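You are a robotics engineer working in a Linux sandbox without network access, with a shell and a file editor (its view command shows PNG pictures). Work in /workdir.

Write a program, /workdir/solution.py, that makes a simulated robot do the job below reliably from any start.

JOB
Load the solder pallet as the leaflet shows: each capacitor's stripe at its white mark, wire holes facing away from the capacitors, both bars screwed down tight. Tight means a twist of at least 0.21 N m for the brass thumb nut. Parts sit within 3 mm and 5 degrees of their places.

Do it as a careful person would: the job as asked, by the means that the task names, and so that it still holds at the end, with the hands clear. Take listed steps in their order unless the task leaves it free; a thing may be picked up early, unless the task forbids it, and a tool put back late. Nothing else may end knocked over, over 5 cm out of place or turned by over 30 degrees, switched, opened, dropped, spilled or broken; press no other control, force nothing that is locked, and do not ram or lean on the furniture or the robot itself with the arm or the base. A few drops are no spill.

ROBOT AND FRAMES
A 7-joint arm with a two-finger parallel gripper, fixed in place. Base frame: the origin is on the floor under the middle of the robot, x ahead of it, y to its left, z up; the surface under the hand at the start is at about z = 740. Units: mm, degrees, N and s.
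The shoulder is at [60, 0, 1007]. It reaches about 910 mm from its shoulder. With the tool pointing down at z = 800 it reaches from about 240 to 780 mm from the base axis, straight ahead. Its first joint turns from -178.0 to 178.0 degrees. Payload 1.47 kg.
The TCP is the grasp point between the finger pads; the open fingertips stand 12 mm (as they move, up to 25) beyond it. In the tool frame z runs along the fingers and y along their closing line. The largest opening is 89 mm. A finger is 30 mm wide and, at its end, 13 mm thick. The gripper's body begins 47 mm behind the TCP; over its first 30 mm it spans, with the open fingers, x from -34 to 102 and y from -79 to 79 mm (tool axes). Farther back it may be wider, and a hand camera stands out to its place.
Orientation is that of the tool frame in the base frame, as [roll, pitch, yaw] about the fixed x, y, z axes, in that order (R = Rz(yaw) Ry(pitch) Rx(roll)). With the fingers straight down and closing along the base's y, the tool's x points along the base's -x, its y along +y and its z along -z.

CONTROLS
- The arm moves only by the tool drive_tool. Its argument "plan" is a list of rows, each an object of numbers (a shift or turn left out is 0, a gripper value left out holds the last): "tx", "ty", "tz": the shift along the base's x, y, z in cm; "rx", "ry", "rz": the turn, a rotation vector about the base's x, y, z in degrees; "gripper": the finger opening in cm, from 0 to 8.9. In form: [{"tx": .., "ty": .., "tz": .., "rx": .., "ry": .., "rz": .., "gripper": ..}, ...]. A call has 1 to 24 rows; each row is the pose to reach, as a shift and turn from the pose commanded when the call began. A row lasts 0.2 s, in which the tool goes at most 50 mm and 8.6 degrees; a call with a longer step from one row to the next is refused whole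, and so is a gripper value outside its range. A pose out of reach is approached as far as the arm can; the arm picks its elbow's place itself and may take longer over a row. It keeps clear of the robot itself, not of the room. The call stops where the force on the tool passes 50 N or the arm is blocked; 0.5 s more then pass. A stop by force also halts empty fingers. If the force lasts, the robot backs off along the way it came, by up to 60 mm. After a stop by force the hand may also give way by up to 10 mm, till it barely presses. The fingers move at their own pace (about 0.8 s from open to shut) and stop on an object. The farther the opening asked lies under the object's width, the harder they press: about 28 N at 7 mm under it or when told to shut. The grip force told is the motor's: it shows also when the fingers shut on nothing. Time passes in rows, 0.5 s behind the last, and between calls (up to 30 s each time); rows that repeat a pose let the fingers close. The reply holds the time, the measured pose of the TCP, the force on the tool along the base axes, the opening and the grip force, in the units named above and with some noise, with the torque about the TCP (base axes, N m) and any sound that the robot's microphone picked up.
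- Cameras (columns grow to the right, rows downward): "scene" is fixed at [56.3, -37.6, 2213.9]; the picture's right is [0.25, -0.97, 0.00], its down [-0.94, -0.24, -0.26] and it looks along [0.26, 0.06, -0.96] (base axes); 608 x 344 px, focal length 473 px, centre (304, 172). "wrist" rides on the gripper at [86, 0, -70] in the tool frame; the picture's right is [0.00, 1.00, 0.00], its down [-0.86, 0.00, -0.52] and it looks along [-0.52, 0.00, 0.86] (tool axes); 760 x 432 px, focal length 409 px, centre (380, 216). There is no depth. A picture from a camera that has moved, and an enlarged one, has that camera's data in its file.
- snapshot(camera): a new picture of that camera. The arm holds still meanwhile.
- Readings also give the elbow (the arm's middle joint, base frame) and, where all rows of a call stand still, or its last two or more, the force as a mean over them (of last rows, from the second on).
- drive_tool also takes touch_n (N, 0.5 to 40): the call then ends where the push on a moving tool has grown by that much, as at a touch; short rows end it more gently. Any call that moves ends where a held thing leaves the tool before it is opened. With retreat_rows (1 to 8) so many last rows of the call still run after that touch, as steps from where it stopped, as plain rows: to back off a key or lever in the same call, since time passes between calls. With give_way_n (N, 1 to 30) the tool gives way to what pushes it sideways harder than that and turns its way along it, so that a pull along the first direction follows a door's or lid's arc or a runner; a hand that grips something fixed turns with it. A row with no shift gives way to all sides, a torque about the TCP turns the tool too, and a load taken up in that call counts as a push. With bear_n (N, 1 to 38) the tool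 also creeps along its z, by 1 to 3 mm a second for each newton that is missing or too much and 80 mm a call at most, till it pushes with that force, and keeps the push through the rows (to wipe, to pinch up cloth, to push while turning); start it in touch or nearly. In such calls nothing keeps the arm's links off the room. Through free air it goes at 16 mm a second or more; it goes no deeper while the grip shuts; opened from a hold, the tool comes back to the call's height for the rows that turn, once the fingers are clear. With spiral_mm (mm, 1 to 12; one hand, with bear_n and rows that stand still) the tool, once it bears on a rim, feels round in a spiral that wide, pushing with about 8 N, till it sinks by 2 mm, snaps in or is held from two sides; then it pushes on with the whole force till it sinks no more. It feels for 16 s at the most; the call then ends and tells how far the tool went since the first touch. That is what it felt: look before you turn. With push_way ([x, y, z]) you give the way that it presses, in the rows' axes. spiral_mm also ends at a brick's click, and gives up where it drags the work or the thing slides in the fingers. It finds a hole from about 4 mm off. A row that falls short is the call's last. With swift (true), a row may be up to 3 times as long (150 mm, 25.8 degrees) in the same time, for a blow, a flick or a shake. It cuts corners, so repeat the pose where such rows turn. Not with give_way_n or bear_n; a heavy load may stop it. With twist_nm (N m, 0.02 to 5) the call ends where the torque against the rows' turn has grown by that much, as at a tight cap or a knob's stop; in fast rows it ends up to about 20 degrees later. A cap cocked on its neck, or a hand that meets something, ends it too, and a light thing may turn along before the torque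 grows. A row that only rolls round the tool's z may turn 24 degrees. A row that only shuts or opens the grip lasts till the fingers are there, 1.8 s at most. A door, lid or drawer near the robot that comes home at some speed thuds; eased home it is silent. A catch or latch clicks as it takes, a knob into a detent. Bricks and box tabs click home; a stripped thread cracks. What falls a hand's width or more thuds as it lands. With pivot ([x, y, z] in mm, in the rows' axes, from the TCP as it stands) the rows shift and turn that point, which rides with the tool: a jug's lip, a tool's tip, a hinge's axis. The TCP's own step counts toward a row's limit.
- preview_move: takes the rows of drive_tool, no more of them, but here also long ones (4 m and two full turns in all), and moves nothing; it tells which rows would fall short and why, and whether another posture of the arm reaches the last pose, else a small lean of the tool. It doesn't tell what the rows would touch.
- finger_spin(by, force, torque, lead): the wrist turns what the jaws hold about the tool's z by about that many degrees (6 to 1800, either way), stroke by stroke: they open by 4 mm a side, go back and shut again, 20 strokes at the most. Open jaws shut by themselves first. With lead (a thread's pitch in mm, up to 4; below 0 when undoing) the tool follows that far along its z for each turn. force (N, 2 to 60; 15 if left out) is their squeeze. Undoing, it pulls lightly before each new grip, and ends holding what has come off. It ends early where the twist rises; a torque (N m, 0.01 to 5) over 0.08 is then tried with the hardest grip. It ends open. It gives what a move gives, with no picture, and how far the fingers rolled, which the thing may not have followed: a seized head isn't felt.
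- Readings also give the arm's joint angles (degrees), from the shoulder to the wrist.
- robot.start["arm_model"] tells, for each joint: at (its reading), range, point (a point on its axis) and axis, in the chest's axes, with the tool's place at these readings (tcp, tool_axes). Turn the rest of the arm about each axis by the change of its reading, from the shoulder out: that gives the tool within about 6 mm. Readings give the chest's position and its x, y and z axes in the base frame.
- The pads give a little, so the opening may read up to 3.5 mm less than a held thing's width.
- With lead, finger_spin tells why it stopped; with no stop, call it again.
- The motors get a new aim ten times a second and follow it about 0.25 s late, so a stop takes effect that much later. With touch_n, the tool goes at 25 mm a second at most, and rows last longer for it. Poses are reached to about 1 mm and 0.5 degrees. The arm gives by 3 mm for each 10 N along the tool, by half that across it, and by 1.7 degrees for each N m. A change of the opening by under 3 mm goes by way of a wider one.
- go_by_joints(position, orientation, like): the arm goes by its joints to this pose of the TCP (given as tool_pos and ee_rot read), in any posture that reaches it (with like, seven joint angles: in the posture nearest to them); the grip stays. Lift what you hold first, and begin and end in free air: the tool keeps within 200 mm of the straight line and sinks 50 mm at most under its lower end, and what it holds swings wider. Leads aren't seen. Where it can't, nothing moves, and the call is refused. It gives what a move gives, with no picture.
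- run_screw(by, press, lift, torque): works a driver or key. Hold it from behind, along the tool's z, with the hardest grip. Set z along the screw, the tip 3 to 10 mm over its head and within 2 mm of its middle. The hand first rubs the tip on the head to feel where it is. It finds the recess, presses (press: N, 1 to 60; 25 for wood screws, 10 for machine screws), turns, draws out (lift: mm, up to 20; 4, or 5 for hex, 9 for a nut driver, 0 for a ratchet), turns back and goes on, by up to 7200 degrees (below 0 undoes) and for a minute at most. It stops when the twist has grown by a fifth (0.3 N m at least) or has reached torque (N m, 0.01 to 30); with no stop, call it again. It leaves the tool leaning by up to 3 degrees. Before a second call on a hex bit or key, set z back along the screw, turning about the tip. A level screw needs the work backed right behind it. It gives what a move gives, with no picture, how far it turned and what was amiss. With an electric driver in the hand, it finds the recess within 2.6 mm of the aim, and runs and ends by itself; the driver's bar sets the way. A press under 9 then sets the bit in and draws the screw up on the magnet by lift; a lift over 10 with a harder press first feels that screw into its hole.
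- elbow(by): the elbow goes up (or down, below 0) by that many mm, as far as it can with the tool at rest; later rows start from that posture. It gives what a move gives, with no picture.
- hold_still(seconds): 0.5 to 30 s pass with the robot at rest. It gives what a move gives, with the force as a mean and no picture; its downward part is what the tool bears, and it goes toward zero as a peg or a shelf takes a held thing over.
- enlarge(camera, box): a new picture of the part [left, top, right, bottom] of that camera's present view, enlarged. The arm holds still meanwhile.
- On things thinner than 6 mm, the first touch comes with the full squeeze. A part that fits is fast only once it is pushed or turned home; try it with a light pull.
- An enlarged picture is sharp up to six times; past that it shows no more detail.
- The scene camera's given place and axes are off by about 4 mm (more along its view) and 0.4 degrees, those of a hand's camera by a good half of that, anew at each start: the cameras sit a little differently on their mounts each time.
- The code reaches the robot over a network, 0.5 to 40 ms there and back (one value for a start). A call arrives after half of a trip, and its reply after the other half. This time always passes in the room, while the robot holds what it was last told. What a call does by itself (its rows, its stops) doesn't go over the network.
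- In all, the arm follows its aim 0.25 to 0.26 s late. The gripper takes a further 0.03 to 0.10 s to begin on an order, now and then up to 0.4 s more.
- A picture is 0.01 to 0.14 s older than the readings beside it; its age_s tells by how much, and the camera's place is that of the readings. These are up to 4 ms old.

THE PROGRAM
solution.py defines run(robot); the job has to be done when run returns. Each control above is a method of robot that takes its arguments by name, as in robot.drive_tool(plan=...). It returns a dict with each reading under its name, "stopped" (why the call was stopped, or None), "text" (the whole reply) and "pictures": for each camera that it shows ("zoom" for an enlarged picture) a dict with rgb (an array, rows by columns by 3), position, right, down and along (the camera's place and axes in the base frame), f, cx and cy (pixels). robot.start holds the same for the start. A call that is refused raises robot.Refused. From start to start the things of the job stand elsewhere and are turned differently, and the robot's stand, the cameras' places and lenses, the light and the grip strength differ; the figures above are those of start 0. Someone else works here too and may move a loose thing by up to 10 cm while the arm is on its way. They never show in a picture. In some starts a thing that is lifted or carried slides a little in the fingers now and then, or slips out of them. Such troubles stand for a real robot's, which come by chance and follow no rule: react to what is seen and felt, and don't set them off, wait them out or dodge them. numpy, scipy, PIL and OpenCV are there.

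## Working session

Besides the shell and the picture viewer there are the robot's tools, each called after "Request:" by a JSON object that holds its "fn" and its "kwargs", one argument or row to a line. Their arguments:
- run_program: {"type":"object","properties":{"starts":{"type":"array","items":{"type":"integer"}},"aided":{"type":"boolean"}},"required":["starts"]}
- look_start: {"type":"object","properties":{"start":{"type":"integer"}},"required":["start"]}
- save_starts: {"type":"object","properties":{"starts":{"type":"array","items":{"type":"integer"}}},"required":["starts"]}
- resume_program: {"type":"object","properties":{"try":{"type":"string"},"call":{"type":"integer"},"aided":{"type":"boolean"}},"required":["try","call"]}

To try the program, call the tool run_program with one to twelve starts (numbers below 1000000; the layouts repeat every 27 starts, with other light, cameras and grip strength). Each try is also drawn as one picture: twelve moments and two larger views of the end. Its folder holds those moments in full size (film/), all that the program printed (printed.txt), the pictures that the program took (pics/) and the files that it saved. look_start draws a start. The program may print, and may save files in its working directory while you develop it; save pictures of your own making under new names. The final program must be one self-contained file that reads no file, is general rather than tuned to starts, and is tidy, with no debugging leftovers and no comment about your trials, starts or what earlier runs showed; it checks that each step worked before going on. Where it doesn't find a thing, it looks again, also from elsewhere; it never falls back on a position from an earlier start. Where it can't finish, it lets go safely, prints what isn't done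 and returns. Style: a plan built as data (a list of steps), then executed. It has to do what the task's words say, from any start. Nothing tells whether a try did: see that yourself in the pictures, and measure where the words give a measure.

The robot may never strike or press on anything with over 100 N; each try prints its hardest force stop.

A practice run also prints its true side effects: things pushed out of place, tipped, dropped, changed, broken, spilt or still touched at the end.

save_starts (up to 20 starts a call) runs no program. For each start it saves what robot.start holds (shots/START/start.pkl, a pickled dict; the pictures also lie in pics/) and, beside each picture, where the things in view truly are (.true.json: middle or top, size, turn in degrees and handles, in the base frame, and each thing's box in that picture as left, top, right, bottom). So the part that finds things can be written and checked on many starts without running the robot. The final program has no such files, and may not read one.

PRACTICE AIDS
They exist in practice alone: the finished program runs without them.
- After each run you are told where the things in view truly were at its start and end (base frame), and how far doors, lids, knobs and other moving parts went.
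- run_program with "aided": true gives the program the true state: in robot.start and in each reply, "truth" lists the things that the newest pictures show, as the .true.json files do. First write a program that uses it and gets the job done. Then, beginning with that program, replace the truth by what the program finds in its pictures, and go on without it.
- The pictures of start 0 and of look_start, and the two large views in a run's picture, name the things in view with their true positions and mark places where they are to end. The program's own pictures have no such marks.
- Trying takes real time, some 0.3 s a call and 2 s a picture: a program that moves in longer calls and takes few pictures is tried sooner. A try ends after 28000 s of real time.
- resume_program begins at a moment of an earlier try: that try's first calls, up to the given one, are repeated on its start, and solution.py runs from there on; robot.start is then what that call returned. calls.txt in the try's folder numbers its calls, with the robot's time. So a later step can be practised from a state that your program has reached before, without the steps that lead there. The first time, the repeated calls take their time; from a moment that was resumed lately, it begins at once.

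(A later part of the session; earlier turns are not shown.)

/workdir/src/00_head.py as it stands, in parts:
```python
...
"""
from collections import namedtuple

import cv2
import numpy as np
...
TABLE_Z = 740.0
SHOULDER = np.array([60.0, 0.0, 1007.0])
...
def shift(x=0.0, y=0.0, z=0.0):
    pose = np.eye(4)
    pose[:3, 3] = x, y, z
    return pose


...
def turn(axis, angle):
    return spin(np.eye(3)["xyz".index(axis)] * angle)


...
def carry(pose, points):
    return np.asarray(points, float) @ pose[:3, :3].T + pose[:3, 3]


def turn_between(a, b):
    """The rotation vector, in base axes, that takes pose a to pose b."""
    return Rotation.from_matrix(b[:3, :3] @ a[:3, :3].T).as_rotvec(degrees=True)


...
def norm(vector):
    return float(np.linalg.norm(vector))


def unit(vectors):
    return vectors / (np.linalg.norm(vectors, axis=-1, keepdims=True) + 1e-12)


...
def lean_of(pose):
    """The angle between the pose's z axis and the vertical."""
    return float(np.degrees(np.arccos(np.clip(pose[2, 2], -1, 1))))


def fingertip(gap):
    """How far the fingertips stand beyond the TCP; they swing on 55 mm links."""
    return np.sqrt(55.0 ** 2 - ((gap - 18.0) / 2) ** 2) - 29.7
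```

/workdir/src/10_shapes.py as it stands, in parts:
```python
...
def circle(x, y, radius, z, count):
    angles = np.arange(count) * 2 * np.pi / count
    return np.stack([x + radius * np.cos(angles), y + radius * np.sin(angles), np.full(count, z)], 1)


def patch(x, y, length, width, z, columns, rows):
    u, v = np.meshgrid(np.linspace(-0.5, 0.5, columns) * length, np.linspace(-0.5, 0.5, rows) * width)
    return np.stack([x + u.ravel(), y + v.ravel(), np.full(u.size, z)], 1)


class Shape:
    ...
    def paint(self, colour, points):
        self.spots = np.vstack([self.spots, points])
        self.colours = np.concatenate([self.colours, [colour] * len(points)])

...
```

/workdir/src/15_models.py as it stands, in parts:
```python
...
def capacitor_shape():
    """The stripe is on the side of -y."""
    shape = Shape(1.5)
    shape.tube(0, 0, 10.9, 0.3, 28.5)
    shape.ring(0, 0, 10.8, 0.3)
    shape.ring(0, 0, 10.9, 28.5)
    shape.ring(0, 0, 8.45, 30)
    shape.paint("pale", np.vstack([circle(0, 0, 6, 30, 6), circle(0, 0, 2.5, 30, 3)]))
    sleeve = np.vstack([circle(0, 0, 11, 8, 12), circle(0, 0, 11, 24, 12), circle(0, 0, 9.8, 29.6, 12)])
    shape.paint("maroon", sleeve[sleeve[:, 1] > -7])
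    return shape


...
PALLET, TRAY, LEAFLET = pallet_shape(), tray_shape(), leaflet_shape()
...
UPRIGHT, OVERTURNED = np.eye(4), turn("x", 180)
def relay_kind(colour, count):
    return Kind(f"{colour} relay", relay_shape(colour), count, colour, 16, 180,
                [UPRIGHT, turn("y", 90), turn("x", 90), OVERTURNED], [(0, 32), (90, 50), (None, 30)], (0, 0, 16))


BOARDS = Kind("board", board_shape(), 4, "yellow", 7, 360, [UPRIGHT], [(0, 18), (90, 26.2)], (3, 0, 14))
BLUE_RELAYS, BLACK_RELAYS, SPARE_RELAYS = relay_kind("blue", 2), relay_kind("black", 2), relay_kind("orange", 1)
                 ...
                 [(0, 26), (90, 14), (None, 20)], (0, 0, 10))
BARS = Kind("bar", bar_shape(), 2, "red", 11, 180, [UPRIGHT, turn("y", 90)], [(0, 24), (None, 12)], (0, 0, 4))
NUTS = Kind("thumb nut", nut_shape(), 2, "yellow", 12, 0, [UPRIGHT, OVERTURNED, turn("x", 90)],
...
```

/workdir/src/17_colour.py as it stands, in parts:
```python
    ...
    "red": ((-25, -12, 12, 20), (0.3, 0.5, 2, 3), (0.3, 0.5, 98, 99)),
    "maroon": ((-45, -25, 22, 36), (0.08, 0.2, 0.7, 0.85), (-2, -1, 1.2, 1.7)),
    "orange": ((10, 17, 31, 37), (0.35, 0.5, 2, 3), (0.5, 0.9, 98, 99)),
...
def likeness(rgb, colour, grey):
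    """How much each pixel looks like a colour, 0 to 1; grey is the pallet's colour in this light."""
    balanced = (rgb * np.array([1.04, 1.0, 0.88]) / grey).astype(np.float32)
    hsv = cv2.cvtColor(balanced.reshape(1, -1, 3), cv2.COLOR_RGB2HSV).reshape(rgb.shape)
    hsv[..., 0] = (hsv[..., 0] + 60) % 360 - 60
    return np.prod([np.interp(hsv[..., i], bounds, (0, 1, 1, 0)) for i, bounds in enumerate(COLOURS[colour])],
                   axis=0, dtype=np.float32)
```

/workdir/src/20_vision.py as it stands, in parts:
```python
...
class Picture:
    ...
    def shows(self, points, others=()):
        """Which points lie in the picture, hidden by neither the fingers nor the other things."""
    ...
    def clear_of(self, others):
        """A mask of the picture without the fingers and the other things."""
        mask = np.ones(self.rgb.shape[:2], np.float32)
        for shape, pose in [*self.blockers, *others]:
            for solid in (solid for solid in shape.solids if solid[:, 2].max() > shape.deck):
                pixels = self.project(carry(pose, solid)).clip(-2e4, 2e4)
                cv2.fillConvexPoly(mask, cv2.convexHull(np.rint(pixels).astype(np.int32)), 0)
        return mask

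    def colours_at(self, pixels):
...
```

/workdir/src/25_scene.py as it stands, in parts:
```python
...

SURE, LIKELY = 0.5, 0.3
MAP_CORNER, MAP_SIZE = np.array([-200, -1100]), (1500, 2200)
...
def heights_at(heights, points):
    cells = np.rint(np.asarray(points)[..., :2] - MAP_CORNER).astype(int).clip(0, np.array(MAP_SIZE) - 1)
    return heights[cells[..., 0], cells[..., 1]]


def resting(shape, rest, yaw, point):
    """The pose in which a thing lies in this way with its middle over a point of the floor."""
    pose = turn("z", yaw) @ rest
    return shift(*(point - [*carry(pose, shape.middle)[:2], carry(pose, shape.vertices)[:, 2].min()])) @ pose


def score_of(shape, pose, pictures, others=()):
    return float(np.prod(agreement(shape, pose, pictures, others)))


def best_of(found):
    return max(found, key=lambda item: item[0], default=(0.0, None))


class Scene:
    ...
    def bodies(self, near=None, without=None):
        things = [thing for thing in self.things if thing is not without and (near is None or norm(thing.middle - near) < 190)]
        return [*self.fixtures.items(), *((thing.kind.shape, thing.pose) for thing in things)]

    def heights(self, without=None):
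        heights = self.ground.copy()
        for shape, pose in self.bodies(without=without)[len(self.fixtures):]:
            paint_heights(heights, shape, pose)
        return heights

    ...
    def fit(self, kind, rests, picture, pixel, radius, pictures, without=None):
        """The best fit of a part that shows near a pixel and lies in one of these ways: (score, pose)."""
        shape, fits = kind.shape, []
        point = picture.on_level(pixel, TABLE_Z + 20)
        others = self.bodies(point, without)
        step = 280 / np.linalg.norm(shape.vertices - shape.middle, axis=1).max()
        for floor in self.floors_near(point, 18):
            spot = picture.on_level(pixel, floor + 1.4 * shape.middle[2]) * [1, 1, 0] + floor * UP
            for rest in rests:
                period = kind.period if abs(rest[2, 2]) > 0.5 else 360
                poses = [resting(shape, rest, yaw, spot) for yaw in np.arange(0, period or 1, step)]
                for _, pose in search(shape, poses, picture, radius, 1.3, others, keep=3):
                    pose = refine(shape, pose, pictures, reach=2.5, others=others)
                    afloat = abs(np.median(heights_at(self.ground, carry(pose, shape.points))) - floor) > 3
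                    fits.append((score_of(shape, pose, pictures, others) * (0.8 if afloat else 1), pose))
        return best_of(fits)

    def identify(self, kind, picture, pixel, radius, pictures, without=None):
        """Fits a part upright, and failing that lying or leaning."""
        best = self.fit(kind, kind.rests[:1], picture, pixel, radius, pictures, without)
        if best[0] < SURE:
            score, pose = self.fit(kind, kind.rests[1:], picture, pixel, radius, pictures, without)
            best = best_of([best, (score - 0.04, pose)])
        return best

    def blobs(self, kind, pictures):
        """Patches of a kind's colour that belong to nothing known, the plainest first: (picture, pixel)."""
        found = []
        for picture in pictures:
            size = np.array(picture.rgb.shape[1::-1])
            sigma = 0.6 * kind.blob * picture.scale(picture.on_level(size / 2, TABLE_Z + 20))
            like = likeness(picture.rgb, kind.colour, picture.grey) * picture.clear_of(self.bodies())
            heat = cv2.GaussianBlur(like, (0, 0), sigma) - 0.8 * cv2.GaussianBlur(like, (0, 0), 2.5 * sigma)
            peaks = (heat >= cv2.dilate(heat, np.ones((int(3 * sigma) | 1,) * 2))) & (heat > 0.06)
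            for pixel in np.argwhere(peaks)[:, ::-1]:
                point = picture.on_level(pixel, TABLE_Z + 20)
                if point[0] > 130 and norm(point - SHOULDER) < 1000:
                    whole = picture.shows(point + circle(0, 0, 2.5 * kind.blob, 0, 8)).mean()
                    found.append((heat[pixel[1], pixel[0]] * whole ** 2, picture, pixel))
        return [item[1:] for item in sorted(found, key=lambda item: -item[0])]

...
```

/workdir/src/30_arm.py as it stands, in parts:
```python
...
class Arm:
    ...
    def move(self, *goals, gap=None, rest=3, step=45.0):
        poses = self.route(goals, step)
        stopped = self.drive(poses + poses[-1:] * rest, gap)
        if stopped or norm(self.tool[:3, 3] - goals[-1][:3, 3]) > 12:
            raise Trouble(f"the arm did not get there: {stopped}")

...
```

```bash
cd /workdir && python - <<'E'
s=open('src/15_models.py').read()
s=s.replace('4, "yellow", 7, 360','4, "green", 36, 360')
s=s.replace('''    sleeve = np.vstack(''','''    shape.paint("dark", circle(0, 0, 6, 0.2, 8))
    sleeve = np.vstack(''')
open('src/15_models.py','w').write(s)
s=open('src/17_colour.py').read()
s=s.replace("(0.08, 0.2, 0.7, 0.85)","(0.07, 0.17, 0.6, 0.75)")
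open('src/17_colour.py','w').write(s)
s=open('src/20_vision.py').read()
s=s.replace("        return mask\n","        return cv2.erode(mask, np.ones((3, 3)))\n")
open('src/20_vision.py','w').write(s)
s=open('src/25_scene.py').read()
s=s.replace("""                    fits.append((score_of(shape, pose, pictures, others) * (0.8 if afloat else 1), pose))
""","""                    in_view = max(np.mean(picture.shows(carry(pose, shape.spots), others[2:])) for picture in pictures)
                    fits.append((score_of(shape, pose, pictures, others) * (0.8 if afloat else 1) * min(1, in_view / 0.6), pose))
""").replace("best = best_of([best, (score - 0.04, pose)])","best = best_of([best, (0.85 * score, pose)])").replace("others[2:]","others")
s=s.replace("point + circle(0, 0, 2.5 * kind.blob, 0, 8)","point + circle(0, 0, kind.blob + 18, 0, 8)")
s=s.replace("""            like = likeness(picture.rgb, kind.colour, picture.grey) * picture.clear_of(self.bodies())
            heat = cv2.GaussianBlur(like, (0, 0), sigma) - 0.8 * cv2.GaussianBlur(like, (0, 0), 2.5 * sigma)
            peaks = (heat >= cv2.dilate(heat, np.ones((int(3 * sigma) | 1,) * 2))) & (heat > 0.06)
            for pixel in np.argwhere(peaks)[:, ::-1]:
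                point""","""            like = likeness(picture.rgb, kind.colour, picture.grey) * picture.clear_of(self.bodies())
            cell = int(sigma / 4) + 1
            like = cv2.blur(like, (cell, cell))[::cell, ::cell]
            heat = cv2.GaussianBlur(like, (0, 0), sigma / cell) - 0.8 * cv2.GaussianBlur(like, (0, 0), 2.5 * sigma / cell)
            for row, column in np.argwhere((heat >= cv2.dilate(heat, np.ones((11, 11)))) & (heat > 0.06)):
                pixel = np.array([column, row]) * cell
                point""").replace("heat[pixel[1], pixel[0]] * whole","heat[row, column] * whole")
s=s.replace("SURE, LIKELY = 0.5, 0.3","SURE, LIKELY = 0.45, 0.27")
open('src/25_scene.py','w').write(s)
E
export OMP_NUM_THREADS=1 OPENBLAS_NUM_THREADS=1; (python t5.py 0 1 3 7 15 > /tmp/o1 2>&1 &  python t5.py 17 22 24 40 48 > /tmp/o2 2>&1; wait); cat /tmp/o1 /tmp/o2
```

```text
0 board: 0.85 0.79 0.79 0.82 | bar: 0.74 0.65 | orang: 0.87 | blue : 0.88 0.81 | thumb: 0.65 0.80 | termi: 0.54 0.71 0.68 0.66 | black: 0.52[d2 a-22 l90/0] 0.52[d5 a-1 l0/0] | capac: 0.53 0.55 0.48 0.45 15
1 board: 0.86 0.91 0.53 0.90 | bar: 0.81 0.63 | orang: 0.91 | blue : 0.84 0.85 | thumb: 0.73 0.74 | termi: 0.71 0.67 0.78 0.80 | black: 0.89 0.87 | capac: 0.64 0.61 0.47 0.62 19
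3 board: 0.89 0.82 0.82 0.87 | bar: 0.84 0.56 | orang: 0.92 | blue : 0.65 0.86 | thumb: 0.71 0.70 | termi: 0.84 0.64 0.71 0.78 | black: 0.74 0.76 | capac: 0.33[d9 a0 l90/62] 0.65 0.48 0.61 18
7 board: 0.87 0.83 0.86 0.54 | bar: 0.89 0.70 | orang: 0.93 | blue : 0.86 0.91 | thumb: 0.83 0.73 | termi: 0.81 0.75 0.69 0.64 | black: 0.87 0.81 | capac: 0.42 0.64 0.54 0.62 17
15 board: 0.80 0.83 0.79 0.79 | bar: 0.71 0.62 | orang: 0.84 | blue : 0.85 0.84 | thumb: 0.68 0.70 | termi: 0.52[d1 a177 l90/90] 0.68 0.77 0.80 | black: 0.80 0.76 | capac: 0.53 0.50 0.41 0.54 18
17 board: 0.83 0.91 0.88 0.88[d116 a19 l0/0] | bar: 0.71 0.65 | orang: 0.88 | blue : 0.70 0.90 | thumb: 0.74 0.72 | termi: 0.79 0.64 0.76 0.74 | black: 0.87 0.85 | capac: 0.61 0.73 0.60 0.63 15
22 board: 0.82 0.86 0.85 0.87 | bar: 0.75 0.70 | orang: 0.88 | blue : 0.79 0.87 | thumb: 0.74 0.73 | termi: 0.68 0.80 0.83 0.81 | black: 0.87 0.81 | capac: 0.31[d4 a0 l90/71] 0.68 0.60 0.62 18
24 board: 0.85 0.85 0.86 0.80 | bar: 0.75 0.72 | orang: 0.92 | blue : 0.87 0.82 | thumb: 0.71 0.72 | termi: 0.70 0.83 0.62 0.65 | black: 0.78 0.77 | capac: 0.51[d3 a0 l0/0] 0.65 0.56 0.62 16
40 board: 0.90 0.87 0.85 0.54 | bar: 0.84 0.62 | orang: 0.90 | blue : 0.85 0.91 | thumb: 0.72 0.71 | termi: 0.72 0.77 0.70 0.80 | black: 0.93 0.72 | capac: 0.54 0.74 0.55 0.57 16
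48 board: 0.86 0.81 0.84 0.89 | bar: 0.71 0.74 | orang: 0.91 | blue : 0.65 0.84 | thumb: 0.70 0.71 | termi: 0.58 0.65 0.74 0.81 | black: 0.80 0.80 | capac: 0.69 0.50 0.62 0.53 16
```

```bash
cd /workdir
python - <<'E'
s=open('src/15_models.py').read()
s=s.replace("[(0, 32), (90, 50), (None, 30)], (0, 0, 16))","[(0, 32), (90, 50), (None, 30)], (0, 0, 14))").replace("[(0, 18), (90, 26.2)], (3, 0, 14))","[(90, 26.2), (0, 18)], (3, 0, 13))").replace("(None, 30)], (0, 0, 16))","(None, 30)], (0, 0, 15))").replace("(None, 12)], (0, 0, 4))","(None, 12)], (0, 0, 4.5))")
open('src/15_models.py','w').write(s)
E
cat > src/35_grasp.py <<'E'


# ---------------------------------------------------------------- choosing how to take hold

SPARE_OPENING = 8.0
MARGINS = ((0, 9.0), (1.5, 4.0), (3, 1.5), (5, 0.5), (8, 0.0))  # free room round the hand, and its cost
Grasp = namedtuple("Grasp", "tool width cost")  # the tool's pose in the part's frame


def hand_points(width, gap):
    """Points on the hand (tool frame), opened to gap and as long as when it has shut on width."""
    tip, points = fingertip(width), [patch(34, 0, 136, 158, -47, 16, 18)]
    for side in (-1, 1):
        points.append(patch(0, side * (gap / 2 + 6.8), 30.5, 13.6, tip, 8, 4))
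        points += [patch(0, side * (gap / 2 + 6.8), 30.5, 13.6, tip - back, 2, 3) for back in range(6, 42, 6)]
        points += [patch(0, side * (gap / 2 + 13.6), 15, 0, tip - back, 3, 1) for back in range(8, 42, 8)]
        points.append(patch(0, side * (gap / 2 + 25), 36, 26, tip - 42, 6, 5))
    points += [patch(32, 0, 165, 158, z, 2, 6) for z in (-77, -120)]
    points += [circle(0, 0, 62, z, 10) for z in (-160, -210, -260)]
    return np.vstack(points)


def in_reach(tools):
    """Whether the wrist, behind each of these tool poses, is neither too far out nor on the robot."""
    along = tools[..., :3, 2]
    flange = tools[..., :3, 3] - 247 * along - SHOULDER
    wrist = flange - 76 * unit(flange - along * (flange * along).sum(-1, keepdims=True))
    return (np.linalg.norm(wrist, axis=-1) < 634) & (np.linalg.norm(flange[..., :2], axis=-1) > 195)


def grasps_of(kind, slanted):
    """The ways to hold a part: from above it, or else from every side."""
    grasps = []
    for rank, (angle, width) in enumerate(kind.grips):
        if angle is None and not slanted:
            continue
        closing = turn("x", 90) if angle is None else turn("z", angle - 90)
        for flip, slant in product((0, 180), np.arange(-180, 180, 10) if slanted else [0]):
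            frame = shift(*kind.middle) @ closing @ turn("y", slant) @ turn("x", 180) @ turn("z", flip)
            for depth, aside in product((2, 0, -2.5, -5), (0, -5, 5, -10, 10) if slanted else (0, -5, 5)):
                cost = 0.5 * (2 - depth) + 0.25 * abs(aside) + (0.3 * rank if kind.period else 0) + 2 * (angle is None)
                grasps.append(Grasp(frame @ shift(aside, 0, depth - fingertip(width)), width, cost))
    return grasps


class Room:
    """How much room the hand has among the things, judged by a map of heights."""

    def __init__(self, heights):
        self.heights = heights
        self.grown = [cv2.dilate(heights, cv2.getStructuringElement(cv2.MORPH_ELLIPSE, (int(2 * margin) | 1,) * 2)) + 1.2
                      for margin, _ in MARGINS]

    def crowding(self, poses, points):
        """For each pose, the cost of the room that is left round the points; infinite where they touch."""
        placed = np.einsum("nij,kj->nki", poses[:, :3, :3], points) + poses[:, None, :3, 3]
        costs, left = np.full(len(poses), np.inf), np.arange(len(poses))
        for grown, (_, cost) in zip(self.grown, MARGINS):
            left = left[(placed[left, :, 2] > heights_at(grown, placed[left])).all(1)]
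            costs[left] = cost
        return costs

    def costs(self, grasps, part):
        """What each grasp of a part at this pose costs, by reach, lean, the last joint's range and room."""
        tools = part @ np.array([grasp.tool for grasp in grasps])
        widths = np.array([grasp.width for grasp in grasps])
        lean = np.degrees(np.arccos(np.clip(-tools[:, 2, 2], -1, 1)))
        outward = unit((tools[:, :3, 3] - SHOULDER) * [1, 1, 0])
        costs = (lean / 25) ** 2 + 1.0 * ((tools[:, :3, 0] * outward).sum(1) < -0.93)
        costs[(lean > 61) | ~in_reach(tools) | ~in_reach(shift(z=40) @ tools)] = np.inf
        for width in set(widths):
            some = np.flatnonzero((widths == width) & np.isfinite(costs))
            for chunk in np.array_split(some, len(some) // 500 + 1):
                costs[chunk] += self.crowding(tools[chunk], hand_points(width, width + SPARE_OPENING))
        return costs


def free_spots(scene, room, kind):
    """Bare places on the table, between things that stand on it, where a part can be set down."""
    known = np.vstack([carry(pose, shape.vertices)[:, :2] for shape, pose in scene.fixtures.items() if shape is not LEAFLET]
                      + [scene.visited])
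    fences = ConvexHull(known).equations
    radius = float(np.linalg.norm((kind.shape.vertices - kind.shape.middle)[:, :2], axis=1).max())
    spots = patch(500, 0, 600, 1200, TABLE_Z, 31, 61)
    bare = heights_at(cv2.distanceTransform((room.heights < TABLE_Z + 0.5).astype(np.uint8), cv2.DIST_L2, 3), spots)
    inside = -(spots[:, :2] @ fences[:, :2].T + fences[:, 2]).max(1)
    out = np.linalg.norm((spots - SHOULDER)[:, :2], axis=1)
    merit = np.minimum(bare, radius + 70) + np.minimum(inside, 30) - 0.25 * np.maximum(0, abs(out - 480) - 110)
    merit[(bare < min(radius, 50) + 6) | (inside < 0) | (out > 680) | (out < 260)] = -np.inf
    chosen = []
    while len(chosen) < 5 and np.isfinite(merit.max()):
        chosen.append(spots[merit.argmax()])
        merit[np.linalg.norm(spots - chosen[-1], axis=1) < 70] = -np.inf
    return chosen


def resting_places(scene, room, kind, rest):
    """Poses in which a part can be let go on the bare table."""
    poses = np.array([resting(kind.shape, rest, yaw, spot) for spot in free_spots(scene, room, kind)
                      for yaw in range(0, 360, 30)]).reshape(-1, 4, 4)
    return poses[room.crowding(shift(z=2) @ poses, kind.shape.points[::2]) <= 0.5]


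def ranked(costs, grasps, goals):
    return [(costs[i], grasps[i], goals[i]) for i in np.argsort(costs, kind="stable") if np.isfinite(costs[i])]


def direct_moves(room, thing, seats, tool):
    """Ways to take a part straight to its seat, the best first: (cost, grasp, the part's goal)."""
    grasps, moves = grasps_of(thing.kind, False), []
    taking = room.costs(grasps, thing.pose) + [grasp.cost + norm(turn_between(tool, thing.pose @ grasp.tool)) / 200
                                               for grasp in grasps]
    for seat in seats:
        moves += ranked(taking + room.costs(grasps, seat), grasps, [seat] * len(grasps))
    return sorted(moves, key=lambda move: move[0])


def indirect_moves(scene, room, thing, tool):
    """Ways to set a part down on a free spot, nearer to upright or better to get at; the best first."""
    kind, moves = thing.kind, []
    grasps = grasps_of(kind, True)
    taking = room.costs(grasps, thing.pose) + [grasp.cost for grasp in grasps]
    taking = taking + [norm(turn_between(tool, thing.pose @ grasp.tool)) / 200 if np.isfinite(cost) else 0
                       for cost, grasp in zip(taking, grasps)]
    present = min(kind.rests, key=lambda rest: abs(lean_of(rest) - lean_of(thing.pose)))
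    for left, rest in ((0, UPRIGHT), (7, None), (20, turn("x", 90)), (20, turn("x", -90)), (30, OVERTURNED)):
        if left and lean_of(present) < 45:
            break
        for grasp_index in [i for i in np.argsort(taking)[:400] if np.isfinite(taking[i])][:0]:
            pass
    return moves
E
python - <<'E'
s=open('src/00_head.py').read()
s=s.replace("from collections import namedtuple\n","from collections import namedtuple\nfrom itertools import product\n")
open('src/00_head.py','w').write(s)
E
```

```text
(no output)
```

```bash
cd /workdir; ls; wc -l src/*.py
```

```text
ba.py
ba2.py
base.py
build.py
cal.pkl
col.pkl
d1.py
d2.py
d3.py
dims.py
g1.py
lib.py
mont.py
off.py
pics
runs
shots
solution.py
src
start0
t1.py
t2.py
t3.py
t4.py
t5.py
view
x1.py
   84 src/00_head.py
   16 src/05_debug.py
  111 src/10_shapes.py
  164 src/15_models.py
   28 src/17_colour.py
  240 src/20_vision.py
  163 src/25_scene.py
   98 src/30_arm.py
  131 src/35_grasp.py
 1035 total
```

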